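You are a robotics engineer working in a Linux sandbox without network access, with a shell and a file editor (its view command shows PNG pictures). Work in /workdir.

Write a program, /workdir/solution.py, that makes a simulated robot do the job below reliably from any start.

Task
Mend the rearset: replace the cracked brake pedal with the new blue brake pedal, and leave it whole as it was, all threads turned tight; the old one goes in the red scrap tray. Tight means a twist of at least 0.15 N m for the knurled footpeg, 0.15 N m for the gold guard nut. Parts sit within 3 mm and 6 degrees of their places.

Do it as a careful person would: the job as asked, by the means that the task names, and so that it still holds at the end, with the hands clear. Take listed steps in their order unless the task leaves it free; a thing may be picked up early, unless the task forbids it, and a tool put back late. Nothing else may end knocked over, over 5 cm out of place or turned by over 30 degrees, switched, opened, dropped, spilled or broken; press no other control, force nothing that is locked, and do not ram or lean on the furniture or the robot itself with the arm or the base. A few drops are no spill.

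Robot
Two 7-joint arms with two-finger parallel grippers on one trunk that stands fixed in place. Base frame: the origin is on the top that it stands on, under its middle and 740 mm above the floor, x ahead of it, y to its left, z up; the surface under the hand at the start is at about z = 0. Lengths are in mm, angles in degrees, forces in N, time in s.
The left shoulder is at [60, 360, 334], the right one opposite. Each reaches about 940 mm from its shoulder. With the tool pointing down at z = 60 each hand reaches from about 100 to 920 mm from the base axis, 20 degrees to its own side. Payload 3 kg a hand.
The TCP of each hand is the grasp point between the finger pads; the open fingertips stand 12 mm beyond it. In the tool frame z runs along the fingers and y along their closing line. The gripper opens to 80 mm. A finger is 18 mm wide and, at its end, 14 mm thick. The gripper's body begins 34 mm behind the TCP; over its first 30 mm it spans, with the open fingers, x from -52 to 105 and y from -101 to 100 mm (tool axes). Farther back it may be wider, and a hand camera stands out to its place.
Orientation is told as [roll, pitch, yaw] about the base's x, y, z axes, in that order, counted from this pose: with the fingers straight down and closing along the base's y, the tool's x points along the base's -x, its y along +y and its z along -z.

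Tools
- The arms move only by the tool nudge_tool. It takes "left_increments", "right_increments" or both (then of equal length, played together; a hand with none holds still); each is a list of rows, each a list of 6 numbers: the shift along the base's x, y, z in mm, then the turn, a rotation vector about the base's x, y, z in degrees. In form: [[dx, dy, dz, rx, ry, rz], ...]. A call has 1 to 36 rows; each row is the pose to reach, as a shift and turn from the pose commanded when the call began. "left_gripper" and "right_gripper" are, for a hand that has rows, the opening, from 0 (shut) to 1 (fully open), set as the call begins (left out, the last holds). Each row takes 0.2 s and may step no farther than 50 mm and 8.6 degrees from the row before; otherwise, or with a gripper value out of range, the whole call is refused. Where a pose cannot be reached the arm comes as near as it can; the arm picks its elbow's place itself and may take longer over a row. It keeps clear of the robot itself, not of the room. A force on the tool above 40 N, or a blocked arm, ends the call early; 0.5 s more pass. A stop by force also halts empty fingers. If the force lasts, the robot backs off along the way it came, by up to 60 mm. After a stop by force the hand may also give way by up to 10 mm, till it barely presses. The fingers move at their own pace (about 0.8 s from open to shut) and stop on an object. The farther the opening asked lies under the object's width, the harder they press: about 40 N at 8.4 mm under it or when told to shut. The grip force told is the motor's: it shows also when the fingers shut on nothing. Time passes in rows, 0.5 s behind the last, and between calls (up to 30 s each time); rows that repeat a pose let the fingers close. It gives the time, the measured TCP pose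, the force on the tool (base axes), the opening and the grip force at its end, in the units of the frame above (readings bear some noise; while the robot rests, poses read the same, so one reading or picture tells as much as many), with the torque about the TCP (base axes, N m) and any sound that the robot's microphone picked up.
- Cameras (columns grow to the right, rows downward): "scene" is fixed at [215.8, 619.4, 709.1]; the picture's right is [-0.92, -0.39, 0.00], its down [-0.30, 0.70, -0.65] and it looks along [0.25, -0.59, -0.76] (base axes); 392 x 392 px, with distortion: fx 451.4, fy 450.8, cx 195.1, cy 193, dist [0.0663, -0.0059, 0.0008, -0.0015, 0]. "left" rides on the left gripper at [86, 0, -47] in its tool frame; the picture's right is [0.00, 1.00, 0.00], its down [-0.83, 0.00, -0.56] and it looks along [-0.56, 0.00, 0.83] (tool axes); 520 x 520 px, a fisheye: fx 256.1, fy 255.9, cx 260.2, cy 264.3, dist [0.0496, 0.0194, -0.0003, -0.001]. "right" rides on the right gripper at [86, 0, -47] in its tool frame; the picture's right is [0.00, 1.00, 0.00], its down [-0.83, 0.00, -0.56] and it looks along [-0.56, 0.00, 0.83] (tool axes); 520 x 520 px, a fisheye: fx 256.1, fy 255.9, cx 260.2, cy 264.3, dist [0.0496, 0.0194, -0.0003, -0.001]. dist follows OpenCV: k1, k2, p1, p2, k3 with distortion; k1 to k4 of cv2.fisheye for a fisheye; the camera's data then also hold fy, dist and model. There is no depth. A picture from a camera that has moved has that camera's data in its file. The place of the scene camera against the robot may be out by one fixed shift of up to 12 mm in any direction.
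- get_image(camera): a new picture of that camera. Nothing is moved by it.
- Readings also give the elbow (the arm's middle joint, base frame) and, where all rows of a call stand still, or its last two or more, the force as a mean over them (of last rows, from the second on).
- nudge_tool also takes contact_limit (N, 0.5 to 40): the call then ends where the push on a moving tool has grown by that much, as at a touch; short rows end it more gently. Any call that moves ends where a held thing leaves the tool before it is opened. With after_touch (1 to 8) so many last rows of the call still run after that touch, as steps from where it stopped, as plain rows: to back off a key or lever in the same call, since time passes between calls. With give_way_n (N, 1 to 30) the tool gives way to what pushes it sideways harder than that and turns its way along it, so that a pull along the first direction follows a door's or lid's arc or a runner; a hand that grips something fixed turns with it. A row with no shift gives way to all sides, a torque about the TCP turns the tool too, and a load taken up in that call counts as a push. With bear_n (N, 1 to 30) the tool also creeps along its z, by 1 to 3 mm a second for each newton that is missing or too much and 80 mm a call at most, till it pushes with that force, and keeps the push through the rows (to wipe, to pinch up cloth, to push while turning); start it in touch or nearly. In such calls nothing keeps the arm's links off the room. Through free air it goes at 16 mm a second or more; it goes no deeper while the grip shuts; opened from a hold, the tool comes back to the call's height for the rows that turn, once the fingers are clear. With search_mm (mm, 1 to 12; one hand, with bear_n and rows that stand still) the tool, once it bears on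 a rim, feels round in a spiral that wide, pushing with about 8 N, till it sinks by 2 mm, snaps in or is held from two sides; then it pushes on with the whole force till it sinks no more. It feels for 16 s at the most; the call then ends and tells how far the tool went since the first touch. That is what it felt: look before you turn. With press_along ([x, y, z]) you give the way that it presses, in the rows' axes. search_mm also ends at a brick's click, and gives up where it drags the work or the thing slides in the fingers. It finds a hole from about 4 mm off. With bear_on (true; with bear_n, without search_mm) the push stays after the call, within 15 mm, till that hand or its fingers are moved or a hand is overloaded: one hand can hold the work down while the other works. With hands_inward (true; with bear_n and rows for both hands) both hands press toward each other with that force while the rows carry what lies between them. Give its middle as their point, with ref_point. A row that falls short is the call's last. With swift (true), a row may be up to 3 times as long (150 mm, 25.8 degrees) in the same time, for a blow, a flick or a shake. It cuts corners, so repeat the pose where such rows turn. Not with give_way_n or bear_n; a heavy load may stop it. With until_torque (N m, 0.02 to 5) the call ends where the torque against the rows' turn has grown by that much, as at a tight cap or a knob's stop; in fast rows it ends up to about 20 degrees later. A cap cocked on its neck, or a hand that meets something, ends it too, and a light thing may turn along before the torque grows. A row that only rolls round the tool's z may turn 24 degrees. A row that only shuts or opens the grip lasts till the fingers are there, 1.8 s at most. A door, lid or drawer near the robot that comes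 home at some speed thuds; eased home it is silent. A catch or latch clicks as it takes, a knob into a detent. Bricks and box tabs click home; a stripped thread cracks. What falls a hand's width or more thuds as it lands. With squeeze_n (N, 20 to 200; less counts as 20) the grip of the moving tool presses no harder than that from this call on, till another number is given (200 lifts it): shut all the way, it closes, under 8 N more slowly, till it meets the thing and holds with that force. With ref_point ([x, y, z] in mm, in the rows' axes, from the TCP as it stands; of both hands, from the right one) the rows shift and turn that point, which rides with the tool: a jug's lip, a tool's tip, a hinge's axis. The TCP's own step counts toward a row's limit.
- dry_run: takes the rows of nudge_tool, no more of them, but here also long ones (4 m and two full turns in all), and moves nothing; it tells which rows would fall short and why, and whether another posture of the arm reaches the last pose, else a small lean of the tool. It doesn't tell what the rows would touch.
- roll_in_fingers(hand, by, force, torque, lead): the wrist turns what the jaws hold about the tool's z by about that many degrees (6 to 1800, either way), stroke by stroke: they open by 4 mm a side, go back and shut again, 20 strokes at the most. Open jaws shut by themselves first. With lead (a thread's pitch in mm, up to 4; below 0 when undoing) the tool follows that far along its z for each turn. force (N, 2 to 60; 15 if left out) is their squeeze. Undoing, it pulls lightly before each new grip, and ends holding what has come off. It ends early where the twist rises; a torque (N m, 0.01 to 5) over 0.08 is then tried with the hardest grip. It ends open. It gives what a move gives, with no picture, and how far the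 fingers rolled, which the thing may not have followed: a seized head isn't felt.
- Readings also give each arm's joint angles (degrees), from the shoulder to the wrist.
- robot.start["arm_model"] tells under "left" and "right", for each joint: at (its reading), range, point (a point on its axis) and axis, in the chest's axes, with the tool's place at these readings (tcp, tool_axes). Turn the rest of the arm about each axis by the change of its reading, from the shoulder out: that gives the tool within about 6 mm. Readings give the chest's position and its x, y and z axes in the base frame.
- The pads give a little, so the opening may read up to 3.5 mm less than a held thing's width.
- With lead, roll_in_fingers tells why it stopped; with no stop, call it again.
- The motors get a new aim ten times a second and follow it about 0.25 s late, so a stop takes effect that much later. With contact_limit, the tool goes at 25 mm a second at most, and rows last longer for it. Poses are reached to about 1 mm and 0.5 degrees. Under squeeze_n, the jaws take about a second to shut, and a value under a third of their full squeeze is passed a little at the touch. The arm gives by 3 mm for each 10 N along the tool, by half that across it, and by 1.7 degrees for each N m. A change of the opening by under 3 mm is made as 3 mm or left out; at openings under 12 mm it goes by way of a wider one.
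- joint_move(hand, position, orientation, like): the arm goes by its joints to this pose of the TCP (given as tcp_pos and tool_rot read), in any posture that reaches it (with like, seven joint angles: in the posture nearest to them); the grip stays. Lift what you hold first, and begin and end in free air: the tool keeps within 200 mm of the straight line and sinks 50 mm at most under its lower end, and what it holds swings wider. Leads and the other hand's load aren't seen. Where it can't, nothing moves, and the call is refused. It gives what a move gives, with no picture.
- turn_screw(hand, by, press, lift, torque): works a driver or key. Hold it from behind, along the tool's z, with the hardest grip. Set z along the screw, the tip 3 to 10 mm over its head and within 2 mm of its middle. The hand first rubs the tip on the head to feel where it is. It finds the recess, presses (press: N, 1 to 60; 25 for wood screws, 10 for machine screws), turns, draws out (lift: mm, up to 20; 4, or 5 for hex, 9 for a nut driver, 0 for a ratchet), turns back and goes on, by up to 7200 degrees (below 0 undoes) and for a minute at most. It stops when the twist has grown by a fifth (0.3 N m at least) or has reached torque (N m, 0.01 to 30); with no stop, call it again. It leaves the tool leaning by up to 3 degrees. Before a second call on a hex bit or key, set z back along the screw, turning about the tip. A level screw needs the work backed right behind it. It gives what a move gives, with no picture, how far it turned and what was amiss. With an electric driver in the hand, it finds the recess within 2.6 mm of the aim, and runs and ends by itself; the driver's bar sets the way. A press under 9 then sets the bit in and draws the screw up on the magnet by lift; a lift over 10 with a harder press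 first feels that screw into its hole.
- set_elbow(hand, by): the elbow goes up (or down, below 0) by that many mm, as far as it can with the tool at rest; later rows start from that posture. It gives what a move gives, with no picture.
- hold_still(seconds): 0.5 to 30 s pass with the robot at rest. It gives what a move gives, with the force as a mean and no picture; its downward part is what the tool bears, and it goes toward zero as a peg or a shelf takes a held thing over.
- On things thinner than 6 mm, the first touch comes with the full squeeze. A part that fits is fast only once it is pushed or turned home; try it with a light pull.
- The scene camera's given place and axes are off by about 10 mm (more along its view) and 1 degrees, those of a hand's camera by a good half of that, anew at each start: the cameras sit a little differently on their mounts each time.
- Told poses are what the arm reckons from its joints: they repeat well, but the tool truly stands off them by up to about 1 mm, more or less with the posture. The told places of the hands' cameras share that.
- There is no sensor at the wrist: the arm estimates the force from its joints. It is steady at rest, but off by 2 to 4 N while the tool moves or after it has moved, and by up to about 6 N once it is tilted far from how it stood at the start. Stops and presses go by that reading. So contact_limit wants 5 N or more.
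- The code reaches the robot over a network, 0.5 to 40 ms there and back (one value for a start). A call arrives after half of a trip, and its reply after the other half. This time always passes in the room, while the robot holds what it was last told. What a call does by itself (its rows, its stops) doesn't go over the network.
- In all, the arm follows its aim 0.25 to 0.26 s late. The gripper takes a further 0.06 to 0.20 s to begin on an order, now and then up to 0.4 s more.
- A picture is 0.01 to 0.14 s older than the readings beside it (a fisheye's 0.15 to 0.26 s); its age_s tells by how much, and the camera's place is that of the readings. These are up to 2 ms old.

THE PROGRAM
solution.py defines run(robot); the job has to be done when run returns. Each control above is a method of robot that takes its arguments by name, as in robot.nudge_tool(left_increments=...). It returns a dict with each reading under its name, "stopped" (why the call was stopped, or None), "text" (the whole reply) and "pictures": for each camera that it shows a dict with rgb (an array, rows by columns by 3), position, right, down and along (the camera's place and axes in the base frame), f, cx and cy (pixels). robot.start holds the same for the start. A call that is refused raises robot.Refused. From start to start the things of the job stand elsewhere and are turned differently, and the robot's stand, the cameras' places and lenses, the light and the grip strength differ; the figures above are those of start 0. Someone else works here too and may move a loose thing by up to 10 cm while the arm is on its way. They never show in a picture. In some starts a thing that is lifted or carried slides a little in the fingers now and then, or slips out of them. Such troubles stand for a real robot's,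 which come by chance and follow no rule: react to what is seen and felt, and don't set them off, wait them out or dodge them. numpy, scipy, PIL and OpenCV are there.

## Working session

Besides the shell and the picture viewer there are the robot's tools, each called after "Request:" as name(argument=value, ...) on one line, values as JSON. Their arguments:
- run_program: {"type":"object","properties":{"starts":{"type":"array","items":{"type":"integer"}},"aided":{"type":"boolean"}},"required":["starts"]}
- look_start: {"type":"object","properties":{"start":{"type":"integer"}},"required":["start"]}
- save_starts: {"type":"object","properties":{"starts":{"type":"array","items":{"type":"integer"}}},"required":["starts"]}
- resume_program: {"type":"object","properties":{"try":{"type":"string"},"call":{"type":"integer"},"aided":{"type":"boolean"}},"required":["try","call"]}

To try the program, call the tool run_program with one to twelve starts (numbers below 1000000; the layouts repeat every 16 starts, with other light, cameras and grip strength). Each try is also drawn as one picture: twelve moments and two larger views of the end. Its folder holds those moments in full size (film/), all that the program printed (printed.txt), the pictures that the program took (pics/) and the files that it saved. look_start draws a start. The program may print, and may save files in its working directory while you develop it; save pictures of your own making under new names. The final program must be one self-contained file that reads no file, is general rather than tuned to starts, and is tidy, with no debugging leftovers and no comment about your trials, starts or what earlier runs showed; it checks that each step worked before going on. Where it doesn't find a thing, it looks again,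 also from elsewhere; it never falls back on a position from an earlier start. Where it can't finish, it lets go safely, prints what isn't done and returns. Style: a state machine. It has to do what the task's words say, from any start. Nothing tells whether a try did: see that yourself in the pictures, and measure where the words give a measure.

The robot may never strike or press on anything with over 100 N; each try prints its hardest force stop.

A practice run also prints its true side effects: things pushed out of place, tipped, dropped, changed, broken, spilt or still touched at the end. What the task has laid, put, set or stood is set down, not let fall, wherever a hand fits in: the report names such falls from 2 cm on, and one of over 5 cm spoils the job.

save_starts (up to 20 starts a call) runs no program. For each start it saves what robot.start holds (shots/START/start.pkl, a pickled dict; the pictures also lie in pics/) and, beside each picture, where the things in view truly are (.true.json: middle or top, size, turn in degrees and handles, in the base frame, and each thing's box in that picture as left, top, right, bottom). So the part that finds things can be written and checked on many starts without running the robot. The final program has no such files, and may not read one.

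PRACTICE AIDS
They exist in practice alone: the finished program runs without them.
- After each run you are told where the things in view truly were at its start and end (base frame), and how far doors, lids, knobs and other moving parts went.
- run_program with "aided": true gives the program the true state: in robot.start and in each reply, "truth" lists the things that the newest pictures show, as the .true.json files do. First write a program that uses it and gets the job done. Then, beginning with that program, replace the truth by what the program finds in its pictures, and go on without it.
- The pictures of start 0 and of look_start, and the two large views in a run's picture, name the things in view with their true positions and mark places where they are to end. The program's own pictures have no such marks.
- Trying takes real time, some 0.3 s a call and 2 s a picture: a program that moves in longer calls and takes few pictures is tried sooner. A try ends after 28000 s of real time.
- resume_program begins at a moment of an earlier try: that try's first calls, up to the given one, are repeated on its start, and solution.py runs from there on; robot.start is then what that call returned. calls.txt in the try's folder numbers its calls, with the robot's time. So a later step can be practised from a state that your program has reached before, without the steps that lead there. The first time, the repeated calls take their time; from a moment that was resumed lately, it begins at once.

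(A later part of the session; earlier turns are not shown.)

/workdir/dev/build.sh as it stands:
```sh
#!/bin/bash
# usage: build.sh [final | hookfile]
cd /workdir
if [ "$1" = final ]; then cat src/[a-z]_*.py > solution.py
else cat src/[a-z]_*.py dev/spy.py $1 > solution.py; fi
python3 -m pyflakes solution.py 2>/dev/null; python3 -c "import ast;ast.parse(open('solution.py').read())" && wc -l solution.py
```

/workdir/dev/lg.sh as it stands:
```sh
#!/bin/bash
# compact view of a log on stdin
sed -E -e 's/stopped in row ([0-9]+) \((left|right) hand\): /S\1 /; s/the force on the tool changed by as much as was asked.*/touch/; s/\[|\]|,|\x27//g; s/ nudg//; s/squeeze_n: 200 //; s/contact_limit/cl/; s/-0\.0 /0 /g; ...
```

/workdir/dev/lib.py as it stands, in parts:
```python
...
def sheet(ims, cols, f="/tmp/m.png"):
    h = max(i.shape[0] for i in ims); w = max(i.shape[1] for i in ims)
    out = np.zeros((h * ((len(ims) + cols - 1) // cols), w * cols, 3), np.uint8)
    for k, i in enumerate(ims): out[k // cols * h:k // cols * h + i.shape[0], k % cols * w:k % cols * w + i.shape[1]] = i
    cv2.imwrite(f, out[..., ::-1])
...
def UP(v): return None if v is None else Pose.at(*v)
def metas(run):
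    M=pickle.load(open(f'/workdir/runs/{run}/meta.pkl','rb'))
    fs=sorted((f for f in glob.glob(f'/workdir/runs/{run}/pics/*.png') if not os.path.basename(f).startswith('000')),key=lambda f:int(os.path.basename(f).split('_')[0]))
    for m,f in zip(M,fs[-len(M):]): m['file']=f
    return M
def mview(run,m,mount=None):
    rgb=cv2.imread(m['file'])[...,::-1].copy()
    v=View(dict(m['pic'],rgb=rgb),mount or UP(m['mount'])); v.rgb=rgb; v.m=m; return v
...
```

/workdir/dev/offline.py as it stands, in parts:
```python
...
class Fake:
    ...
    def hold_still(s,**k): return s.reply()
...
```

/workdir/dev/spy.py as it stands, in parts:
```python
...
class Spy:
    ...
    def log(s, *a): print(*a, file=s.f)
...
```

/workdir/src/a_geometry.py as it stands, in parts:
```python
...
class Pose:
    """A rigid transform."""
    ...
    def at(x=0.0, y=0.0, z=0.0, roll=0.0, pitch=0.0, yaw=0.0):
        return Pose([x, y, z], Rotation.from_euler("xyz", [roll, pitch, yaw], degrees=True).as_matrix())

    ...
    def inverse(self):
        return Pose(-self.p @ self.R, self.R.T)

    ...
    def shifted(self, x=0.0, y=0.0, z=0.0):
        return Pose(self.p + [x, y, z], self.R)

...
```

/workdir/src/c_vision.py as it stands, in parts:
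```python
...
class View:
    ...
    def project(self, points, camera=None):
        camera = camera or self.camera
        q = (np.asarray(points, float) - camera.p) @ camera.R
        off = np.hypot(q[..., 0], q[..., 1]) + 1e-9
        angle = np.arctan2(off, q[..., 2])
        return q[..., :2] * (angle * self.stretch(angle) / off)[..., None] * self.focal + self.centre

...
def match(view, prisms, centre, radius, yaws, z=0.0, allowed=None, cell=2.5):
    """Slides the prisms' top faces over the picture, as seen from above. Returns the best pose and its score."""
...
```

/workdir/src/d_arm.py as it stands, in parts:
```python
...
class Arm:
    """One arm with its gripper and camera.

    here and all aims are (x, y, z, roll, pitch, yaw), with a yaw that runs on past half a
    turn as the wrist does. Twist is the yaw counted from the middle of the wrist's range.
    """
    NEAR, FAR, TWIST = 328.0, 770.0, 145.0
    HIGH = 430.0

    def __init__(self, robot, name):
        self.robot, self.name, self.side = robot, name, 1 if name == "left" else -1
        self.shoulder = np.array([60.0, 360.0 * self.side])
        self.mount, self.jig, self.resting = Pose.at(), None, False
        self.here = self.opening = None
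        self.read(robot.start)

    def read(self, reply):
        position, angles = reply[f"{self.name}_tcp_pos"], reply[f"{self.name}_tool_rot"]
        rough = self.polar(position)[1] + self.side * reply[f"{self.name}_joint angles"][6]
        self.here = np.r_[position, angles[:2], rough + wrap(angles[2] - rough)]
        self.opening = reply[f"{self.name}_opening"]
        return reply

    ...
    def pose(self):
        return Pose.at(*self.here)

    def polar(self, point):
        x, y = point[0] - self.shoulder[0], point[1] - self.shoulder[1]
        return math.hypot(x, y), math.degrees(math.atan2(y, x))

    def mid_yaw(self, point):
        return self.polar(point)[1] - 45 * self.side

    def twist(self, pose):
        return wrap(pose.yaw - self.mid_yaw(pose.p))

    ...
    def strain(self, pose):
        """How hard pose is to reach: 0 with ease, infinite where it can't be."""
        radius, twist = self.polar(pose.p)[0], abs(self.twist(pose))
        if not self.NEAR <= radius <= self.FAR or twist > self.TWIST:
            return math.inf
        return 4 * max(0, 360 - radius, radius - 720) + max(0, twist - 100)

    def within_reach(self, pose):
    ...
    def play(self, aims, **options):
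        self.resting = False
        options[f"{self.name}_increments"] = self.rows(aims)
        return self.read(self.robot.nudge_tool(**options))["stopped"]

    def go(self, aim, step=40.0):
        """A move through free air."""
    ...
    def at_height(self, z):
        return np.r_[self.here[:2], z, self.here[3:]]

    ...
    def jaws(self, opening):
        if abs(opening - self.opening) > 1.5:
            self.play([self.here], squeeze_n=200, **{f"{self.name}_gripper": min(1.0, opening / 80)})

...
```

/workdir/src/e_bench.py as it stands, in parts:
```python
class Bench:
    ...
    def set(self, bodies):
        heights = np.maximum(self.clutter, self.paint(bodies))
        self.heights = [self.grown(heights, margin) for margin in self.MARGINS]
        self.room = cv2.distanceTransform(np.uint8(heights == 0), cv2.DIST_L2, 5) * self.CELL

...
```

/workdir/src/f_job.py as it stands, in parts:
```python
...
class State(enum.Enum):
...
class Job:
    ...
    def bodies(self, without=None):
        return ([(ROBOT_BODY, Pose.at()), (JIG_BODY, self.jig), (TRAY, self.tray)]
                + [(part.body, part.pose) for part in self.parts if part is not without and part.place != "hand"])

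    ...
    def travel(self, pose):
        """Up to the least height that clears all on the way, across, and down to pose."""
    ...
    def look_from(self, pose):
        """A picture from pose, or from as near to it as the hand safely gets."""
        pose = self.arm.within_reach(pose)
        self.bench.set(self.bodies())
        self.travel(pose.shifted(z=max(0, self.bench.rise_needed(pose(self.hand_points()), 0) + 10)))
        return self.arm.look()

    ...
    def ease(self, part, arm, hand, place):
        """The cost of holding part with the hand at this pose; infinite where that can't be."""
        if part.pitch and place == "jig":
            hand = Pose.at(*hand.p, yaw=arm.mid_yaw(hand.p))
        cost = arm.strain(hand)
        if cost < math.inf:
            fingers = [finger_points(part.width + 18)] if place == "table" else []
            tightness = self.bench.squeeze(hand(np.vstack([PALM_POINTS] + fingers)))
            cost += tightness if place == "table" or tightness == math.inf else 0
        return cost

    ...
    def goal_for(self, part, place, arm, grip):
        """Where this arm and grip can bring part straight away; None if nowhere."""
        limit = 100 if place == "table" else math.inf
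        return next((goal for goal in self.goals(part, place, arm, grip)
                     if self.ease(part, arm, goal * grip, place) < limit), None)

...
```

View /workdir/runs/013_start13/film.png

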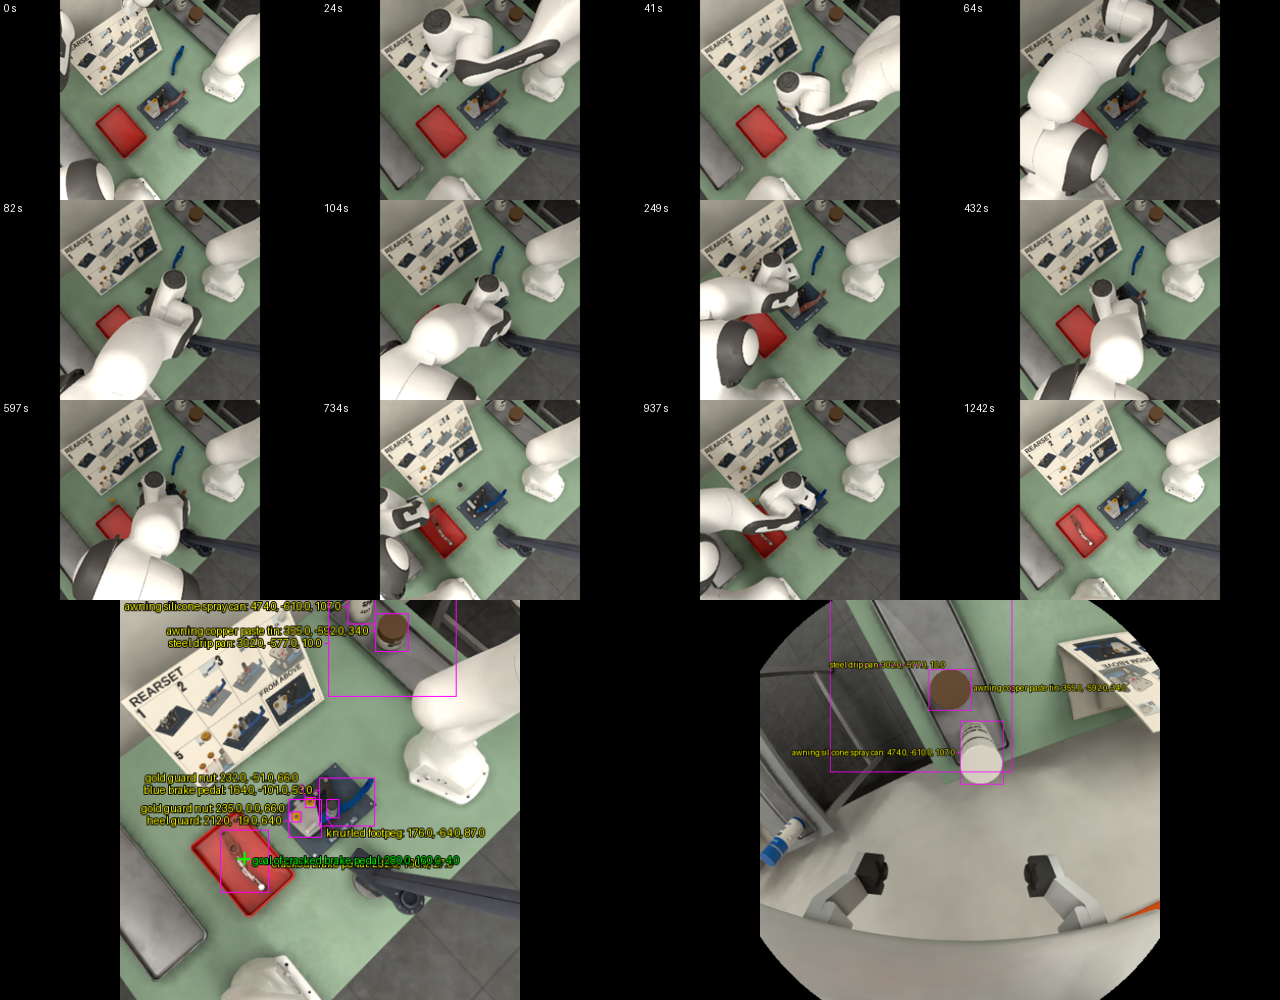

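```bash
cd /workdir && tail -22 runs/013_start9/log.txt | sh dev/lg.sh 330; cat > /tmp/t1.py <<'E'
exec(open('/workdir/dev/lib.py').read())
ims=[]
for m in metas('013_start13'):
    if m['state'] in('carry','sight') and m['part'] in ('guard nut 2','footpeg'):
        v=mview('013_start13',m)
        hand=Pose.at(*m['here'])
        c=v.project(hand([0,0,-10]) if m['state']=='carry' else UP(m['poses'][m['part']][0])([0,0,7 if 'nut' in m['part'] else 40]))
        x,y=np.int32(c); b=60 if 'nut' in m['part'] else 110
        ims.append(cv2.resize(v.rgb[max(0,y-b):y+b,x-b:x+b],(330,330),interpolation=cv2.INTER_CUBIC)[::-1,::-1])
sheet(ims,3)
E
python3 /tmp/t1.py; ls runs/013_start9/pics | tail -4
```

```text
 101 418 L roll {by: -1800 lead: -1 force: 35} -> 237.6 -69.7 86.9 -0.1 -0.3 67.1 F -0.7 -0.2 -0.5 op 19.7 j 103 17 -32 143 22 24 119 it has come off its thread and is still held {fingers rolled: -270 strokes: 2}
 102 419 L 1x0 0 0 0 0 0 {gripper: 0} -> 237.6 -69.7 86.8 -0.1 -0.3 67.1 F -1 0.1 -0.4 op 19.6 j 103 17 -32 143 22 24 119 
 T nut 237 -70 77 0 tilt 0 70 85 inhand -0.6 0.5 -9.8 -67.1
 T nut 232 -120 66 -102 tilt 0 59 74 inhand -48.6 -14.4 -20.6 -169.1
LIFT guard nut 1 t=419
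 103 420 L 3x0 0 10 0 0 0 {cl: 15} -> 237.4 -69.6 97 -0.1 -0.4 67.1 F 0.1 0.3 -1.2 op 19.6 j 108 16 -37 143 22 25 119 
 T nut 237 -70 87 0 tilt 0 80 95 inhand -0.6 0.2 -10. -67.1
 T nut 232 -120 66 -102 tilt 0 59 74 inhand -48.7 -14.6 -30.7 -169.1
 105 PIC left
CARRY guard nut 1 t=421
 106 426 L 23x129.9 60.3 0.1 0.3 0.4 -164.9 -> 367.2 -8.9 97.2 0 0.1 -97.6 F -3.5 1 1.6 op 19.6 j 64 15 -12 141 7 25 -53 
 107 430 L 15x72.8 58.9 -0.1 0 -0.2 -105.1 -> 440 49.6 96.8 0.1 0.1 157.1 F -3.6 -1.3 0.8 op 0 j 36 16 3 139 -2 25 -162 S15 the held thing left the tool; the commanded pose is now the measured one 
TROUBLE the left arm was stopped: S15 the held thing left the tool; the commanded pose is now the measured one
 T nut 448 -76 12 103 tilt 14 1 22 inhand -56.1 112.4 -85.1 -54.1
 T nut 232 -120 66 -102 tilt 0 59 74 inhand 125.7 237.1 -31. 100.9
RECOVER guard nut 1 t=430
 T nut 448 -76 12 103 tilt 14 1 22 inhand -56.1 112.4 -85.1 -54.1
 T nut 232 -120 66 -102 tilt 0 59 74 inhand 125.7 237.1 -31. 100.9
 109 PIC left
GIVE_UP guard nut 1 t=431
 T nut 463 -60 8 -75 tilt 0 0 15 inhand -63.7 91.9 -89.1 127.9
 T nut 232 -120 66 -102 tilt 0 59 74 inhand 125.7 237.1 -31. 100.9
130_left.json
130_left.png
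134_left.json
134_left.png
```

View /tmp/m.png

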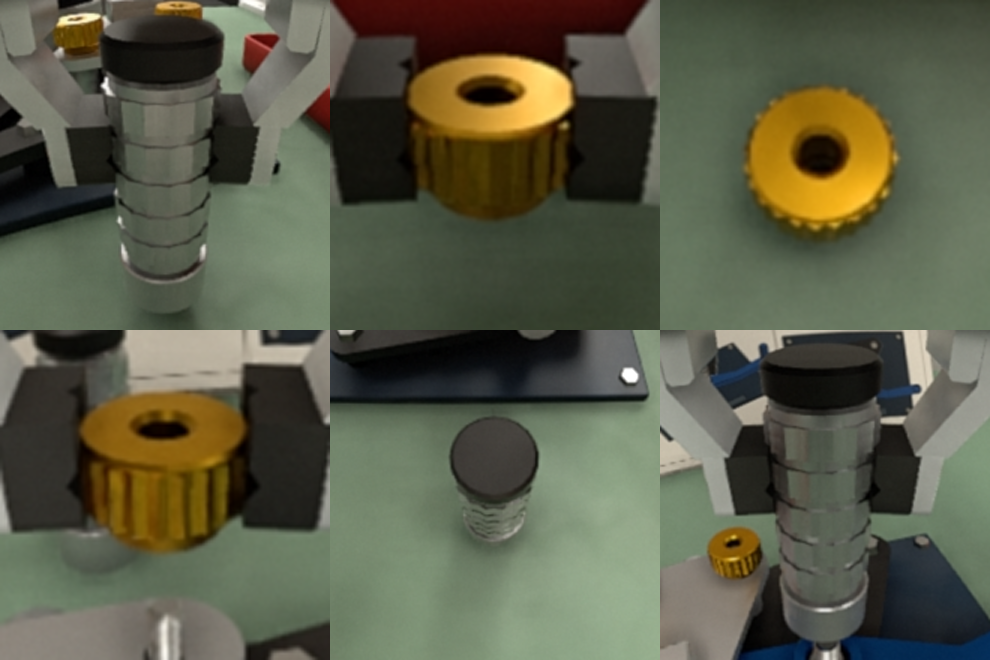

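```bash
cd /workdir && python3 - <<'E'
import re
p='src/d_arm.py'; s=open(p).read()
s=s.replace('''    NEAR, FAR, TWIST = 328.0, 770.0, 145.0
''','''    NEAR, FAR, TWIST, KEEP_OFF = 328.0, 770.0, 145.0, 215.0
''')
s=s.replace('''        if not self.NEAR <= radius <= self.FAR or twist > self.TWIST:
            return math.inf
        return 4 * max(0, 360 - radius, radius - 720) + max(0, twist - 100)
''','''        apart = np.linalg.norm(pose.p[:2] - self.shoulder * [1, -1])
        if not self.NEAR <= radius <= self.FAR or twist > self.TWIST or apart < self.KEEP_OFF:
            return math.inf
        return 4 * max(0, 360 - radius, radius - 720, 250 - apart) + max(0, twist - 100)
''')
open(p,'w').write(s)
p='src/f_job.py'; s=open(p).read()
s=s.replace('''        if part.pitch and place == "jig":
            hand = Pose.at(*hand.p, yaw=arm.mid_yaw(hand.p))
        cost = arm.strain(hand)
''','''        cost = 0
        if part.pitch and place == "jig":
            hand = Pose.at(*hand.p, yaw=arm.mid_yaw(hand.p))
            cost = 4 * max(0, 420 - arm.polar(hand.p)[0])
        cost += arm.strain(hand)
''')
open(p,'w').write(s)
E
python3 dev/offline.py 012_start{0,1,2,3,5,6,8,9,10,12,13,14} | cut -c1-420
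cat > /tmp/hook3.py <<'E'
def SETUP(job, spy):
    seed = int(abs(spy.start["left_tcp_pos"][0] * 100 + spy.start["right_tcp_pos"][1] * 10 + spy.start["pictures"]["left"]["cx"] * 1000)); rng = np.random.default_rng(seed)
    job.errands.insert(0, (job.new, "elsewhere")); job.count = {}; out = job.out = []
    def truth_of(part, near):
        key = {"footpeg": "footpeg", "heel guard": "heel", "cracked pedal": "cracked", "blue pedal": "blue"}.get(part.name, "nut")
        c = [t for t in spy.truth if key in t["name"] and "centre" in t and not (key == "nut" and t["centre"][2] > 62)]
        c = [t for t in c if not any(o is not part and o.place == "table" and o.name[:5] == part.name[:5] and np.linalg.norm(o.pose.p[:2] - t["centre"][:2]) < 12 for o in job.parts)]
        return min(c, key=lambda t: np.linalg.norm(np.array(t["centre"]) - near)) if c else None
    ogoals = job.goals
    job.goals = lambda part, place, arm, grip: ogoals(part, "table" if place == "elsewhere" else place, arm, grip)
    def carry():
        arm, part = job.arm, job.part; spy.state = "drop"; spy.log("DROP", part.name)
        job.bench.set(job.bodies())
        goal = job.goal_for(part, "table", arm, job.grip) or part.pose
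        h = rng.uniform(45, 90); hand = (goal * job.grip).shifted(z=h)
        back = (job.jig.p - hand.p)[:2]; back = back / np.linalg.norm(back) * rng.uniform(10, 60)
        job.travel(hand.shifted(z=max(0, 78 - h) if np.linalg.norm(back) > 30 else 0))
        a = arm.here.copy(); b = a + np.r_[back, 0, 0, 0, -np.sign(arm.twist(arm.pose)) * rng.uniform(5, 25)]
        arm.play(np.linspace(a, b, 5)[1:], **{arm.name + "_gripper": (part.width + 8) / 80})
        arm.read(spy.hold_still(seconds=3)); part.place = "table"; part.pose = goal
        job.look_from(Pose.at(*a[:2], 280, yaw=arm.here[5]))
        t = truth_of(part, a[:3]); n = job.count[part.name] = job.count.get(part.name, 0) + 1
        spy.log("RESULT", part.name, "h %.0f" % (a[2] - job.grip.p[2]), t and (np.round(np.array(t["centre"][:2]) - a[:2]).tolist(), t))
        job.errands.pop(0)
        if not t: return State.PLAN
        c = np.array(t["centre"], float); off = {"heel guard": [12, 24.5, 0], "blue pedal": [37.7, -4, 0], "cracked pedal": [37.7, -4, 0]}.get(part.name, [0, 0, 0])
        part.pose = Pose.at(c[0], c[1], max(0, t["foot_top_z"][0]), yaw=t["yaw"]) * Pose.at(*off).inverse()
        flat = t["tilt"] < 3 and t["foot_top_z"][0] < 2
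        if flat and n < 4:
            job.errands.insert(0, (part, "elsewhere")); return State.PLAN
        if not flat:
            for tw in (-50, 50):
                job.look_from(Pose.at(c[0], c[1], t["foot_top_z"][1] + 70, yaw=arm.mid_yaw(c) + tw) * Pose.at(30))
        if part is job.old: raise StopIteration
        return State.PLAN
    job.carry = carry
    def recover():
        if job.errands[0][1] == "elsewhere" and job.part.place != "hand":
            job.errands.pop(0); job.arm.jaws(60); job.arm.go(job.arm.at_height(200)); return State.PLAN
        raise StopIteration
    job.recover = recover; job.TROUBLES = 8
    oplan = job.plan
    def plan():
        try: return oplan()
        except Trouble:
            if job.errands[0][1] != "elsewhere": raise
            job.errands.pop(0); return State.PLAN
    job.plan = plan
E
dev/build.sh /tmp/hook3.py
```

```text
start0 1s 176 L:fog>ta r452/517 tw-90/-107 z142 | L:gu1>ta r423/626 tw-90/-129 z101 | L:gu2>ta r464/689 tw-90/78 z97 | L:hed>ta r402/474 tw6/-122 z101 | L:crl>tr r452/377 tw3/-121 z96 | L:bll>ji r674/452 tw42/3 z87 | L:hed>ji r474/402 tw-122/6 z105 | L:gu2>ji r689/464 tw82/90 z101 | L:gu1>ji r626/423 tw81/90 z101 | L:fog>ji r517/452 tw84/90 z142
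start1 1s 222 R:fog>ta r433/552 tw-90/-77 z142 | R:gu1>ta r518/477 tw-90/-121 z100 | R:gu2>ta r472/417 tw-90/-102 z97 | R:hed>ta r496/362 tw-31/-2 z101 | R:crl>tr r433/687 tw-38/-125 z96 | L:bll>ta r605/557 tw-88/-95 z51 | L:bll>ji r520/362 tw119/2 z87 | R:hed>ji r362/496 tw-2/-31 z105 | R:gu2>ji r417/472 tw53/90 z101 | R:gu1>ji r477/518 tw-133/90 z101 | R:fog>ji r552/433 tw88/90 z142
start2 1s 178 L:fog>ta r459/576 tw-90/-102 z131 | L:gu1>ta r413/481 tw-90/144 z100 | L:gu2>ta r459/689 tw-90/-84 z97 | L:hed>ta r401/719 tw20/18 z111 | L:crl>tr r459/335 tw16/-105 z96 | L:bll>ji r748/459 tw-140/16 z87 | L:hed>ji r719/401 tw18/20 z111 | L:gu2>ji r689/459 tw23/90 z101 | L:gu1>ji r481/413 tw128/90 z101 | L:fog>ji r576/459 tw87/90 z133
start3 1s 219 L:fog>ta r453/533 tw-90/119 z142 | L:gu1>ta r411/496 tw-90/129 z98 | L:gu2>ta r456/648 tw-90/-94 z97 | L:hed>ta r397/736 tw17/-62 z101 | L:crl>tr r453/334 tw13/-111 z96 | L:bll>ji r681/453 tw-26/13 z87 | R:hed>ji r391/410 tw-44/-19 z111 | L:gu2>ji r648/456 tw-126/90 z101 | L:gu1>ji r496/411 tw125/90 z101 | L:fog>ji r533/453 tw79/90 z142
start5 1s 187 R:fog>ta r416/520 tw-90/-75 z142 | R:gu1>ta r502/685 tw-90/-96 z97 | R:gu2>ta r459/391 tw-90/-68 z97 | R:hed>ta r478/338 tw-27/-21 z101 | R:crl>tr r416/671 tw-32/-121 z96 | R:bll>ji r335/416 tw-84/-32 z96 | R:hed>ji r338/478 tw-21/-27 z105 | R:gu2>ji r391/459 tw-87/90 z101 | R:gu1>ji r685/502 tw-103/90 z101 | R:fog>ji r520/416 tw111/90 z142
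start6 1s 198 L:fog>ta r421/446 tw-90/-111 z142 | R:gu1>ta r467/422 tw-90/-63 z101 | R:gu2>ta r431/434 tw-90/-75 z97 | R:hed>ta r435/685 tw-14/57 z101 | R:crl>tr r380/633 tw-17/-112 z96 | L:bll>ji r630/421 tw-38/21 z87 | L:hed>ji r409/361 tw45/25 z111 | L:gu2>ji r636/416 tw91/90 z101 | L:gu1>ji r580/368 tw92/90 z101 | L:fog>ji r446/421 tw82/90 z142
start8 1s 201 L:fog>ta r490/576 tw-90/-105 z131 | L:gu1>ta r439/478 tw-90/70 z97 | L:gu2>ta r487/481 tw-90/138 z97 | L:hed>ta r430/435 tw24/58 z101 | L:crl>tr r490/340 tw19/-101 z96 | R:bll>ji r373/334 tw-95/-12 z96 | L:hed>ji r435/430 tw58/24 z105 | L:gu2>ji r481/487 tw128/90 z101 | L:gu1>ji r478/439 tw73/90 z101 | L:fog>ji r576/490 tw87/90 z133
start9 1s 195 L:fog>ta r506/530 tw-90/-108 z142 | L:gu1>ta r465/490 tw-90/-118 z97 | L:gu2>ta r510/560 tw-90/-44 z126 | L:hed>ta r451/472 tw16/50 z111 | L:crl>tr r506/386 tw12/-108 z96 | L:bll>ta r653/523 tw-85/-29 z196 | L:bll>ji r644/506 tw-129/12 z246 | L:hed>ji r472/451 tw50/16 z111 | L:gu2>ji r560/510 tw15/90 z107 | L:gu1>ji r490/465 tw72/90 z101 | L:fog>ji r530/506 tw91/90 z142
start10 1s 231 R:fog>ta r460/548 tw-90/-74 z142 | R:gu1>ta r545/477 tw-90/-120 z100 | R:gu2>ta r502/450 tw-90/-94 z97 | R:hed>ta r521/724 tw-27/78 z101 | R:crl>tr r460/714 tw-33/-122 z96 | R:bll>ta r347/345 tw-93/-71 z51 | L:bll>ji r644/344 tw-135/4 z87 | R:hed>ji r724/521 tw78/-27 z105 | R:gu2>ji r450/502 tw-84/90 z101 | R:gu1>ji r477/545 tw-128/90 z101 | R:fog>ji r548/460 tw81/90 z142
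start12 1s 241 L:fog>ta r396/536 tw-90/-115 z131 | R:gu1>ta r494/604 tw-90/-124 z97 | R:gu2>ta r451/496 tw-90/-112 z100 | R:hed>ta r469/676 tw-26/34 z101 | R:crl>tr r408/665 tw-31/-121 z96 | L:bll>ta r728/741 tw85/82 z51 | L:bll>ji r642/396 tw80/6 z87 | L:hed>ji r461/344 tw20/8 z105 | R:gu2>ji r496/451 tw-115/90 z101 | R:gu1>ji r604/494 tw-115/90 z101 | R:fog>ji r432/408 tw-46/90 z133
start13 1s 181 L:fog>ta r441/513 tw-90/-108 z142 | L:gu1>ta r401/462 tw-90/35 z97 | L:gu2>ta r446/444 tw-90/-111 z97 | L:hed>ta r386/435 tw14/42 z101 | L:crl>tr r441/334 tw11/-115 z96 | L:bll>ji r757/441 tw-140/11 z87 | L:hed>ji r435/386 tw42/14 z105 | L:gu2>ji r444/446 tw-100/90 z101 | L:gu1>ji r462/401 tw58/90 z101 | L:fog>ji r513/441 tw76/90 z142
start14 1s 250 L:fog>ta r393/524 tw-90/-101 z131 | R:gu1>ta r476/496 tw-90/57 z100 | R:gu2>ta r431/741 tw-90/-100 z97 | R:hed>ta r456/344 tw-33/-3 z111 | R:crl>tr r393/636 tw-39/47 z96 | L:bll>ji r654/393 tw-38/3 z87 | R:hed>ji r344/456 tw-3/-33 z111 | L:gu2>ji r434/405 tw-115/90 z101 | R:gu1>ji r496/476 tw59/90 z101 | R:fog>ji r417/393 tw96/90 z142
1100 solution.py
```

Request:
run_program(starts=[4,7,11,15,16,17,18,21,24,26], aided=true)

```text
start 4: the program ran to its end; ended at 660 s after 282 calls; force stops 0; side effects: none; picture: runs/014_start4/film.png
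truly, at the start (base frame, mm): blue brake pedal middle [417.0, -222.0, 23.0], turned -100.0 degrees; heel guard middle [270.0, -49.0, 64.0], turned -81.0 degrees; knurled footpeg middle [252.0, -103.0, 87.0], turned -81.0 degrees; gold guard nut middle [285.0, -23.0, 66.0], turned -81.0 degrees; gold guard nut middle [299.0, -71.0, 66.0], turned -81.0 degrees; cracked brake pedal middle [254.0, -142.0, 53.0], turned -81.0 degrees; red scrap tray top [271.0, 143.0, 4.0], turned -81.0 degrees; awning copper paste tin middle [603.0, -536.0, 34.0], turned -81.0 degrees; awning silicone spray can middle [720.0, -512.0, 107.0], turned -81.0 degrees; steel drip pan middle [548.0, -541.0, 10.0], turned -81.0 degrees; awning degreaser can middle [562.0, 435.0, 107.0], turned -81.0 degrees; rearset leaflet middle [613.0, -118.0, 133.0], turned -78.0 degrees
truly, at the end (base frame, mm): blue brake pedal middle [423.0, -244.0, 23.0], turned -110.0 degrees; heel guard middle [270.0, -49.0, 64.0], turned -81.0 degrees; knurled footpeg middle [393.0, -33.0, 40.0], turned -176.0 degrees; gold guard nut middle [98.0, -172.0, 8.0], turned 68.0 degrees; gold guard nut middle [299.0, -71.0, 66.0], turned -81.0 degrees; cracked brake pedal middle [254.0, -142.0, 53.0], turned -80.0 degrees; red scrap tray top [271.0, 143.0, 4.0], turned -81.0 degrees; awning copper paste tin middle [603.0, -536.0, 34.0], turned -81.0 degrees; awning silicone spray can middle [720.0, -512.0, 107.0], turned -81.0 degrees; steel drip pan middle [548.0, -541.0, 10.0], turned -81.0 degrees
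carry: the left arm can't reach its aim
sim 660 real 1041 calls 282

start 7: the program ran to its end; ended at 981 s after 371 calls; force stops 0; side effects: rs pedal is still touched; rs worn was dropped, not set down; picture: runs/014_start7/film.png
truly, at the start (base frame, mm): blue brake pedal middle [348.0, -87.0, 23.0], turned 64.0 degrees; heel guard middle [210.0, 42.0, 64.0], turned -96.0 degrees; knurled footpeg middle [178.0, -6.0, 87.0], turned -96.0 degrees; gold guard nut middle [231.0, 63.0, 66.0], turned -96.0 degrees; gold guard nut middle [232.0, 13.0, 66.0], turned -96.0 degrees; cracked brake pedal middle [169.0, -43.0, 53.0], turned -96.0 degrees; red scrap tray top [263.0, 227.0, 4.0], turned -96.0 degrees; rearset leaflet middle [531.0, -67.0, 133.0], turned -99.0 degrees; awning degreaser can middle [621.0, 430.0, 107.0], turned -96.0 degrees; steel drip pan middle [447.0, 449.0, 10.0], turned -96.0 degrees; awning silicone spray can middle [520.0, -524.0, 107.0], turned -96.0 degrees; red scrap tray middle [263.0, 227.0, 15.0], turned -96.0 degrees
truly, at the end (base frame, mm): 
grasp: the jaws shut to 15.0 mm on the blue pedal
grasp: the jaws shut to 14.4 mm on the blue pedal
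sim 981 real 1373 calls 371

start 11: the program ran to its end; ended at 1011 s after 406 calls; force stops 0; side effects: rs nut1 is still touched; picture: runs/014_start11/film.png
truly, at the start (base frame, mm): blue brake pedal middle [358.0, -211.0, 23.0], turned -67.0 degrees; heel guard middle [252.0, 19.0, 64.0], turned -91.0 degrees; knurled footpeg middle [223.0, -31.0, 87.0], turned -91.0 degrees; gold guard nut middle [271.0, 42.0, 66.0], turned -91.0 degrees; gold guard nut middle [276.0, -9.0, 66.0], turned -91.0 degrees; cracked brake pedal middle [218.0, -70.0, 53.0], turned -91.0 degrees; red scrap tray top [289.0, 207.0, 4.0], turned -91.0 degrees; awning degreaser can middle [629.0, 440.0, 107.0], turned -91.0 degrees; awning silicone spray can middle [607.0, -520.0, 107.0], turned -91.0 degrees; rearset leaflet middle [558.0, 3.0, 133.0], turned -89.0 degrees; steel drip pan middle [454.0, 444.0, 10.0], turned -91.0 degrees; awning copper paste tin middle [487.0, -522.0, 34.0], turned -91.0 degrees; red scrap tray middle [289.0, 207.0, 15.0], turned -91.0 degrees; steel drip pan middle [432.0, -516.0, 10.0], turned -91.0 degrees
truly, at the end (base frame, mm): 
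grasp: the jaws shut to 14.6 mm on the guard nut 1
sim 1011 real 1426 calls 406

start 15: the program ran to its end; ended at 953 s after 380 calls; force stops 0; side effects: none; picture: runs/014_start15/film.png
truly, at the start (base frame, mm): blue brake pedal middle [215.0, -221.0, 23.0], turned -88.0 degrees; heel guard middle [229.0, 93.0, 64.0], turned -90.0 degrees; knurled footpeg middle [202.0, 42.0, 87.0], turned -90.0 degrees; gold guard nut middle [248.0, 116.0, 66.0], turned -90.0 degrees; gold guard nut middle [254.0, 66.0, 66.0], turned -90.0 degrees; cracked brake pedal middle [198.0, 4.0, 53.0], turned -90.0 degrees; red scrap tray top [261.0, 282.0, 4.0], turned -90.0 degrees; awning silicone spray can middle [599.0, -436.0, 107.0], turned -90.0 degrees; awning degreaser can middle [595.0, 524.0, 107.0], turned -90.0 degrees; steel drip pan middle [420.0, 523.0, 10.0], turned -90.0 degrees; awning copper paste tin middle [479.0, -442.0, 34.0], turned -90.0 degrees; steel drip pan middle [424.0, -437.0, 10.0], turned -90.0 degrees; red scrap tray middle [261.0, 282.0, 15.0], turned -90.0 degrees; rearset leaflet middle [539.0, -3.0, 133.0], turned -78.0 degrees
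truly, at the end (base frame, mm): blue brake pedal middle [215.0, -221.0, 23.0], turned -88.0 degrees; heel guard middle [310.0, -232.0, 10.0], turned -91.0 degrees; knurled footpeg middle [359.0, 70.0, 40.0], turned 16.0 degrees; gold guard nut middle [332.0, -80.0, 8.0], turned 66.0 degrees; gold guard nut middle [398.0, -89.0, 8.0], turned 89.0 degrees; cracked brake pedal middle [415.0, -287.0, 34.0], turned -89.0 degrees; red scrap tray top [261.0, 282.0, 4.0], turned -90.0 degrees; awning copper paste tin middle [479.0, -442.0, 34.0], turned -90.0 degrees; steel drip pan middle [424.0, -437.0, 10.0], turned -90.0 degrees; awning silicone spray can middle [599.0, -436.0, 107.0], turned -90.0 degrees; rearset leaflet middle [539.0, -3.0, 133.0], turned -78.0 degrees; awning degreaser can middle [595.0, 524.0, 107.0], turned -90.0 degrees; steel drip pan middle [420.0, 523.0, 10.0], turned -90.0 degrees
grasp: the jaws shut to 0.0 mm on the heel guard
sim 953 real 1390 calls 380

start 16: the program ran to its end; ended at 1022 s after 439 calls; force stops 0; side effects: none; picture: runs/014_start16/film.png
truly, at the start (base frame, mm): blue brake pedal middle [283.0, -316.0, 23.0], turned -67.0 degrees; heel guard middle [277.0, -8.0, 64.0], turned -100.0 degrees; knurled footpeg middle [241.0, -54.0, 87.0], turned -100.0 degrees; gold guard nut middle [299.0, 11.0, 66.0], turned -100.0 degrees; gold guard nut middle [296.0, -39.0, 66.0], turned -100.0 degrees; cracked brake pedal middle [230.0, -91.0, 53.0], turned -100.0 degrees; red scrap tray top [342.0, 172.0, 4.0], turned -100.0 degrees; rearset leaflet middle [573.0, -127.0, 133.0], turned -107.0 degrees; awning degreaser can middle [714.0, 349.0, 107.0], turned -100.0 degrees; steel drip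 pan middle [542.0, 380.0, 10.0], turned -100.0 degrees; red scrap tray middle [342.0, 172.0, 15.0], turned -100.0 degrees; awning silicone spray can middle [545.0, -596.0, 107.0], turned -100.0 degrees
truly, at the end (base frame, mm): blue brake pedal middle [289.0, -305.0, 16.0], turned -54.0 degrees; heel guard middle [393.0, -205.0, 10.0], turned -1.0 degrees; knurled footpeg middle [432.0, -54.0, 12.0], turned 55.0 degrees; gold guard nut middle [496.0, 89.0, 8.0], turned -92.0 degrees; gold guard nut middle [381.0, -70.0, 10.0], turned -15.0 degrees; cracked brake pedal middle [572.0, 170.0, 23.0], turned -29.0 degrees; red scrap tray top [342.0, 172.0, 4.0], turned -100.0 degrees; awning degreaser can middle [714.0, 349.0, 107.0], turned -100.0 degrees; steel drip pan middle [542.0, 380.0, 10.0], turned -100.0 degrees; red scrap tray middle [342.0, 172.0, 15.0], turned -100.0 degrees; awning silicone spray can middle [545.0, -596.0, 107.0], turned -100.0 degrees; rearset leaflet middle [580.0, -128.0, 133.0], turned -110.0 degrees; awning copper paste tin middle [426.0, -580.0, 34.0], turned -100.0 degrees; steel drip pan middle [373.0, -565.0, 10.0], turned -100.0 degrees
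sim 1022 real 1398 calls 439

start 17: the program ran to its end; ended at 939 s after 361 calls; force stops 0; side effects: none; picture: runs/014_start17/film.png
truly, at the start (base frame, mm): blue brake pedal middle [152.0, -222.0, 23.0], turned 4.0 degrees; heel guard middle [262.0, 86.0, 64.0], turned -98.0 degrees; knurled footpeg middle [228.0, 39.0, 87.0], turned -98.0 degrees; gold guard nut middle [284.0, 106.0, 66.0], turned -98.0 degrees; gold guard nut middle [283.0, 56.0, 66.0], turned -98.0 degrees; cracked brake pedal middle [219.0, 1.0, 53.0], turned -98.0 degrees; red scrap tray top [320.0, 269.0, 4.0], turned -98.0 degrees; awning degreaser can middle [685.0, 461.0, 107.0], turned -98.0 degrees; steel drip pan middle [511.0, 485.0, 10.0], turned -98.0 degrees; rearset leaflet middle [584.0, 71.0, 133.0], turned -96.0 degrees; red scrap tray middle [320.0, 269.0, 15.0], turned -98.0 degrees
truly, at the end (base frame, mm): blue brake pedal middle [152.0, -222.0, 23.0], turned 4.0 degrees; heel guard middle [379.0, -119.0, 10.0], turned -108.0 degrees; knurled footpeg middle [368.0, 65.0, 12.0], turned 2.0 degrees; gold guard nut middle [145.0, 106.0, 8.0], turned 72.0 degrees; gold guard nut middle [358.0, 5.0, 8.0], turned 52.0 degrees; cracked brake pedal middle [360.0, -264.0, 23.0], turned -131.0 degrees; red scrap tray top [320.0, 269.0, 4.0], turned -98.0 degrees; awning copper paste tin middle [435.0, -479.0, 34.0], turned -98.0 degrees; awning silicone spray can middle [555.0, -490.0, 107.0], turned -98.0 degrees; steel drip pan middle [381.0, -466.0, 10.0], turned -98.0 degrees; rearset leaflet middle [584.0, 71.0, 133.0], turned -96.0 degrees
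grasp: the jaws shut to 15.0 mm on the blue pedal
carry: there is no clear way
sim 939 real 1393 calls 361

start 18: the program ran to its end; ended at 862 s after 314 calls; force stops 0; side effects: rs nut2 is still touched; picture: runs/014_start18/film.png
truly, at the start (base frame, mm): blue brake pedal middle [314.0, -302.0, 23.0], turned 114.0 degrees; heel guard middle [286.0, 1.0, 64.0], turned -85.0 degrees; knurled footpeg middle [263.0, -52.0, 87.0], turned -85.0 degrees; gold guard nut middle [302.0, 26.0, 66.0], turned -85.0 degrees; gold guard nut middle [313.0, -23.0, 66.0], turned -85.0 degrees; cracked brake pedal middle [262.0, -91.0, 53.0], turned -85.0 degrees; red scrap tray top [301.0, 193.0, 4.0], turned -85.0 degrees; rearset leaflet middle [606.0, 44.0, 133.0], turned -76.0 degrees; awning silicone spray can middle [700.0, -494.0, 107.0], turned -85.0 degrees; awning copper paste tin middle [581.0, -510.0, 34.0], turned -85.0 degrees; awning degreaser can middle [613.0, 462.0, 107.0], turned -85.0 degrees; steel drip pan middle [526.0, -510.0, 10.0], turned -85.0 degrees
truly, at the end (base frame, mm): blue brake pedal middle [320.0, -289.0, 23.0], turned 98.0 degrees; heel guard middle [286.0, 1.0, 64.0], turned -85.0 degrees; knurled footpeg middle [419.0, -11.0, 40.0], turned -27.0 degrees; gold guard nut middle [166.0, -107.0, 8.0], turned -52.0 degrees; gold guard nut middle [380.0, -112.0, 89.0], turned 169.0 degrees; cracked brake pedal middle [262.0, -91.0, 53.0], turned -84.0 degrees; red scrap tray top [301.0, 193.0, 4.0], turned -85.0 degrees; rearset leaflet middle [606.0, 44.0, 133.0], turned -76.0 degrees; red scrap tray middle [301.0, 193.0, 15.0], turned -85.0 degrees; steel drip pan middle [526.0, -510.0, 10.0],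 turned -85.0 degrees; awning copper paste tin middle [581.0, -510.0, 34.0], turned -85.0 degrees; awning silicone spray can middle [700.0, -494.0, 107.0], turned -85.0 degrees
carry: the left arm can't reach its aim
sim 862 real 1253 calls 314

start 21: the program ran to its end; ended at 916 s after 335 calls; force stops 0; side effects: rs pedal is still touched; picture: runs/014_start21/film.png
truly, at the start (base frame, mm): blue brake pedal middle [359.0, -304.0, 23.0], turned 156.0 degrees; heel guard middle [252.0, 73.0, 64.0], turned -92.0 degrees; knurled footpeg middle [222.0, 23.0, 87.0], turned -92.0 degrees; gold guard nut middle [271.0, 95.0, 66.0], turned -92.0 degrees; gold guard nut middle [275.0, 45.0, 66.0], turned -92.0 degrees; cracked brake pedal middle [216.0, -15.0, 53.0], turned -92.0 degrees; red scrap tray top [291.0, 260.0, 4.0], turned -92.0 degrees; rearset leaflet middle [563.0, 24.0, 133.0], turned -104.0 degrees; awning degreaser can middle [635.0, 487.0, 107.0], turned -92.0 degrees; red scrap tray middle [291.0, 260.0, 15.0], turned -92.0 degrees; awning silicone spray can middle [599.0, -472.0, 107.0], turned -92.0 degrees; steel drip pan middle [460.0, 494.0, 10.0], turned -92.0 degrees; awning copper paste tin middle [479.0, -472.0, 34.0], turned -92.0 degrees
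truly, at the end (base frame, mm): 
grasp: the jaws shut to 14.9 mm on the blue pedal
grasp: the jaws shut to 14.9 mm on the blue pedal
sim 916 real 1380 calls 335

start 24: the program ran to its end; ended at 1014 s after 421 calls; force stops 0; side effects: none; picture: runs/014_start24/film.png
truly, at the start (base frame, mm): blue brake pedal middle [402.0, -293.0, 23.0], turned 145.0 degrees; heel guard middle [279.0, -35.0, 64.0], turned -85.0 degrees; knurled footpeg middle [256.0, -89.0, 87.0], turned -85.0 degrees; gold guard nut middle [295.0, -11.0, 66.0], turned -85.0 degrees; gold guard nut middle [305.0, -60.0, 66.0], turned -85.0 degrees; cracked brake pedal middle [255.0, -127.0, 53.0], turned -85.0 degrees; red scrap tray top [293.0, 156.0, 4.0], turned -85.0 degrees; awning silicone spray can middle [694.0, -530.0, 107.0], turned -85.0 degrees; rearset leaflet middle [615.0, -43.0, 133.0], turned -84.0 degrees; awning copper paste tin middle [575.0, -546.0, 34.0], turned -85.0 degrees; steel drip pan middle [520.0, -546.0, 10.0], turned -85.0 degrees; red scrap tray middle [293.0, 156.0, 15.0], turned -85.0 degrees; awning degreaser can middle [604.0, 426.0, 107.0], turned -85.0 degrees; steel drip pan middle [430.0, 410.0, 10.0], turned -85.0 degrees
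truly, at the end (base frame, mm): blue brake pedal middle [410.0, -281.0, 23.0], turned 141.0 degrees; heel guard middle [325.0, -322.0, 10.0], turned -51.0 degrees; knurled footpeg middle [434.0, 41.0, 12.0], turned 140.0 degrees; gold guard nut middle [434.0, -137.0, 8.0], turned 6.0 degrees; gold guard nut middle [173.0, -107.0, 8.0], turned -70.0 degrees; cracked brake pedal middle [489.0, 256.0, 33.0], turned 75.0 degrees; red scrap tray top [293.0, 156.0, 4.0], turned -85.0 degrees; awning degreaser can middle [604.0, 426.0, 107.0], turned -85.0 degrees; steel drip pan middle [430.0, 410.0, 10.0], turned -85.0 degrees; red scrap tray middle [293.0, 156.0, 15.0], turned -85.0 degrees; rearset leaflet middle [620.0, -40.0, 133.0], turned -86.0 degrees; awning silicone spray can middle [694.0, -530.0, 107.0], turned -85.0 degrees; awning copper paste tin middle [575.0, -546.0, 34.0], turned -85.0 degrees; steel drip pan middle [520.0, -546.0, 10.0], turned -85.0 degrees
sim 1014 real 1437 calls 421

start 26: the program ran to its end; ended at 530 s after 190 calls; force stops 0; side effects: none; picture: runs/014_start26/film.png
truly, at the start (base frame, mm): blue brake pedal middle [332.0, -225.0, 23.0], turned 96.0 degrees; heel guard middle [265.0, 115.0, 64.0], turned -92.0 degrees; knurled footpeg middle [235.0, 65.0, 87.0], turned -92.0 degrees; gold guard nut middle [284.0, 137.0, 66.0], turned -92.0 degrees; gold guard nut middle [288.0, 87.0, 66.0], turned -92.0 degrees; cracked brake pedal middle [229.0, 27.0, 53.0], turned -92.0 degrees; red scrap tray top [305.0, 302.0, 4.0], turned -92.0 degrees; rearset leaflet middle [577.0, -32.0, 133.0], turned -97.0 degrees; awning degreaser can middle [649.0, 528.0, 107.0], turned -92.0 degrees; steel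 drip pan middle [474.0, 536.0, 10.0], turned -92.0 degrees; red scrap tray middle [305.0, 302.0, 15.0], turned -92.0 degrees; awning silicone spray can middle [610.0, -431.0, 107.0], turned -92.0 degrees
truly, at the end (base frame, mm): blue brake pedal middle [319.0, -231.0, 23.0], turned 95.0 degrees; heel guard middle [265.0, 115.0, 64.0], turned -92.0 degrees; knurled footpeg middle [435.0, 21.0, 12.0], turned -40.0 degrees; gold guard nut middle [369.0, 168.0, 11.0], turned 160.0 degrees; gold guard nut middle [288.0, 87.0, 66.0], turned -92.0 degrees; cracked brake pedal middle [229.0, 27.0, 53.0], turned -92.0 degrees; red scrap tray top [305.0, 302.0, 4.0], turned -92.0 degrees; red scrap tray middle [305.0, 302.0, 15.0], turned -92.0 degrees; rearset leaflet middle [577.0, -32.0, 133.0], turned -97.0 degrees; steel drip pan middle [474.0, 536.0, 10.0], turned -92.0 degrees; awning degreaser can middle [649.0, 528.0, 107.0], turned -92.0 degrees
carry: the right arm was stopped: stopped in row 5 (right hand): the held thing left the tool; the commanded pose is now the measured one
sim 530 real 875 calls 190
```

```bash
cd /workdir && python3 - <<'E'
import glob,re
R={}
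for f in sorted(glob.glob('runs/014_*/log.txt')):
    for l in open(f):
        if l.startswith('RESULT'):
            m=re.match(r'RESULT (.*) h (\d+) (.*)',l); t=eval(m[3])
            n=re.sub(r' \d','',m[1])
            R.setdefault(n,[]).append('%s:h%s %s'%(f.split('/')[1][9:],m[2],'-' if not t else 'd%d t%d z%s'%((t[0][0]**2+t[0][1]**2)**.5,t[1]['tilt'],'/'.join(map(str,map(int,t[1]['foot_top_z']))))))
            last=t
for n,v in R.items(): print(n,len(v),' | '.join(v))
print(last)
E
for s in 4 18; do grep -B3 -A0 "^TROUBLE" runs/014_start$s/log.txt | sh dev/lg.sh 420|tail -4; done;  grep -B8 "^TROUBLE" runs/014_start17/log.txt | tail -4| sh dev/lg.sh 220; grep -B12 -A3 "^TROUBLE" runs/014_start26/log.txt | sh dev/lg.sh 200
```

```text
blue pedal 25 11:h64 d37 t0 z0/46 | 11:h78 d31 t0 z0/46 | 11:h78 d32 t0 z0/46 | 11:h65 d36 t0 z0/46 | 11:h79 - | 16:h78 d35 t90 z-16/48 | 18:h74 d44 t0 z0/46 | 18:h82 d46 t0 z0/46 | 18:h78 d42 t0 z0/46 | 18:h78 d41 t0 z0/46 | 24:h66 d39 t0 z0/46 | 24:h58 d41 t0 z0/46 | 24:h80 d40 t0 z0/46 | 24:h88 d41 t0 z0/46 | 26:h62 d42 t0 z0/46 | 26:h56 d39 t0 z0/46 | 26:h80 d40 t0 z0/46 | 26:h89 d38 t0 z0/46 | 4:h73 d38 t0 z0/46 | 4:h78 d38 t0 z0/46 | 4:h56 d38 t0 z0/46 | 4:h84 d37 t0 z0/46 | 7:h80 d39 t0 z0/46 | 7:h78 d41 t0 z0/46 | 7:h87 d45 t0 z0/46
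footpeg 24 11:h78 d2 t0 z0/80 | 11:h82 d66 t90 z-5/30 | 15:h78 d3 t0 z0/80 | 15:h78 d12 t0 z0/80 | 15:h65 d0 t0 z0/80 | 15:h54 d1 t0 z0/80 | 16:h78 d40 t90 z-5/30 | 17:h86 d75 t90 z-5/30 | 18:h86 d10 t0 z0/80 | 18:h78 d2 t0 z0/80 | 18:h89 d2 t0 z0/80 | 18:h47 d1 t0 z0/80 | 21:h78 d2 t0 z0/80 | 21:h74 d53 t90 z-5/30 | 24:h78 d61 t90 z-5/30 | 26:h79 d121 t90 z-5/30 | 4:h78 d3 t0 z0/80 | 4:h88 d4 t0 z0/80 | 4:h78 d7 t0 z0/80 | 4:h78 d7 t0 z0/80 | 7:h49 d2 t0 z0/80 | 7:h78 d0 t0 z0/80 | 7:h87 d10 t0 z0/80 | 7:h88 d10 t0 z0/80
guard nut 50 11:h78 d13 t90 z-4/25 | 11:h52 d0 t0 z0/15 | 11:h76 d1 t0 z0/15 | 11:h78 d9 t0 z0/15 | 11:h69 - | 11:h78 - | 15:h79 d6 t0 z0/15 | 15:h74 d1 t0 z0/15 | 15:h78 d0 t0 z0/15 | 15:h87 d12 t0 z0/15 | 15:h69 d2 t0 z0/15 | 15:h78 d12 t0 z0/15 | 15:h84 d1 t0 z0/15 | 15:h54 d3 t0 z0/15 | 16:h78 d5 t0 z0/15 | 16:h87 d3 t0 z0/15 | 16:h77 d8 t0 z0/15 | 16:h58 d4 t0 z0/15 | 16:h64 d4 t0 z0/15 | 16:h78 d10 t0 z0/15 | 16:h78 d0 t0 z0/15 | 16:h84 d141 t90 z-4/25 | 17:h80 d0 t0 z0/15 | 17:h88 d0 t0 z0/15 | 17:h78 d12 t0 z0/15 | 17:h78 d115 t0 z0/15 | 18:h45 d1 t0 z0/15 | 18:h89 d2 t0 z0/15 | 18:h78 d1 t0 z0/15 | 18:h78 d6 t0 z0/15 | 21:h72 d2 t0 z0/15 | 21:h78 d10 t0 z0/15 | 21:h78 d6 t0 z0/15 | 21:h54 d1 t0 z0/15 | 21:h51 d3 t0 z0/15 | 21:h53 d1 t0 z0/15 | 21:h71 - | 24:h56 d43 t180 z0/15 | 24:h78 d6 t0 z0/15 | 24:h84 d2 t0 z0/15 | 24:h79 d5 t0 z0/15 | 24:h83 d13 t0 z0/15 | 4:h79 d6 t0 z0/15 | 4:h55 d0 t0 z0/15 | 4:h77 d74 t180 z0/15 | 7:h79 d2 t0 z0/15 | 7:h78 d11 t0 z0/15 | 7:h78 d50 t180 z0/15 | 7:h78 d1 t0 z0/15 | 7:h78 -
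heel guard 18 11:h79 - | 11:h78 - | 15:h88 d29 t0 z0/19 | 15:h78 d21 t0 z0/19 | 16:h64 d26 t0 z0/19 | 16:h49 d28 t0 z0/19 | 16:h84 d30 t0 z0/19 | 16:h62 d27 t0 z0/19 | 17:h68 d21 t0 z0/19 | 17:h72 d25 t0 z0/19 | 17:h79 d28 t0 z0/19 | 17:h79 d21 t0 z0/19 | 21:h87 - | 24:h86 d27 t0 z0/19 | 24:h55 d27 t0 z0/19 | 24:h60 d26 t0 z0/19 | 24:h70 d27 t0 z0/19 | 7:h89 -
cracked pedal 15 11:h77 - | 15:h79 d38 t7 z0/68 | 16:h51 d34 t0 z0/46 | 16:h78 d29 t0 z0/46 | 16:h78 d35 t0 z0/46 | 16:h86 d38 t0 z0/46 | 17:h78 d37 t0 z0/46 | 17:h73 d40 t0 z0/46 | 17:h78 d42 t0 z0/46 | 17:h78 d39 t0 z0/46 | 21:h77 - | 24:h78 d38 t0 z0/46 | 24:h86 d37 t0 z0/46 | 24:h78 d27 t7 z-1/67 | 7:h87 -
None
 213 PIC right
RESULT guard nut 2 h 78 (18 114 {name: gold guard nut centre: 358 5 8 size: 22 22 15 yaw: 52 tilt: 0 foot_top_z: 0 15})
PLAN guard nut 2 t=734
TROUBLE no hand can bring the guard nut 2 to the elsewhere
```

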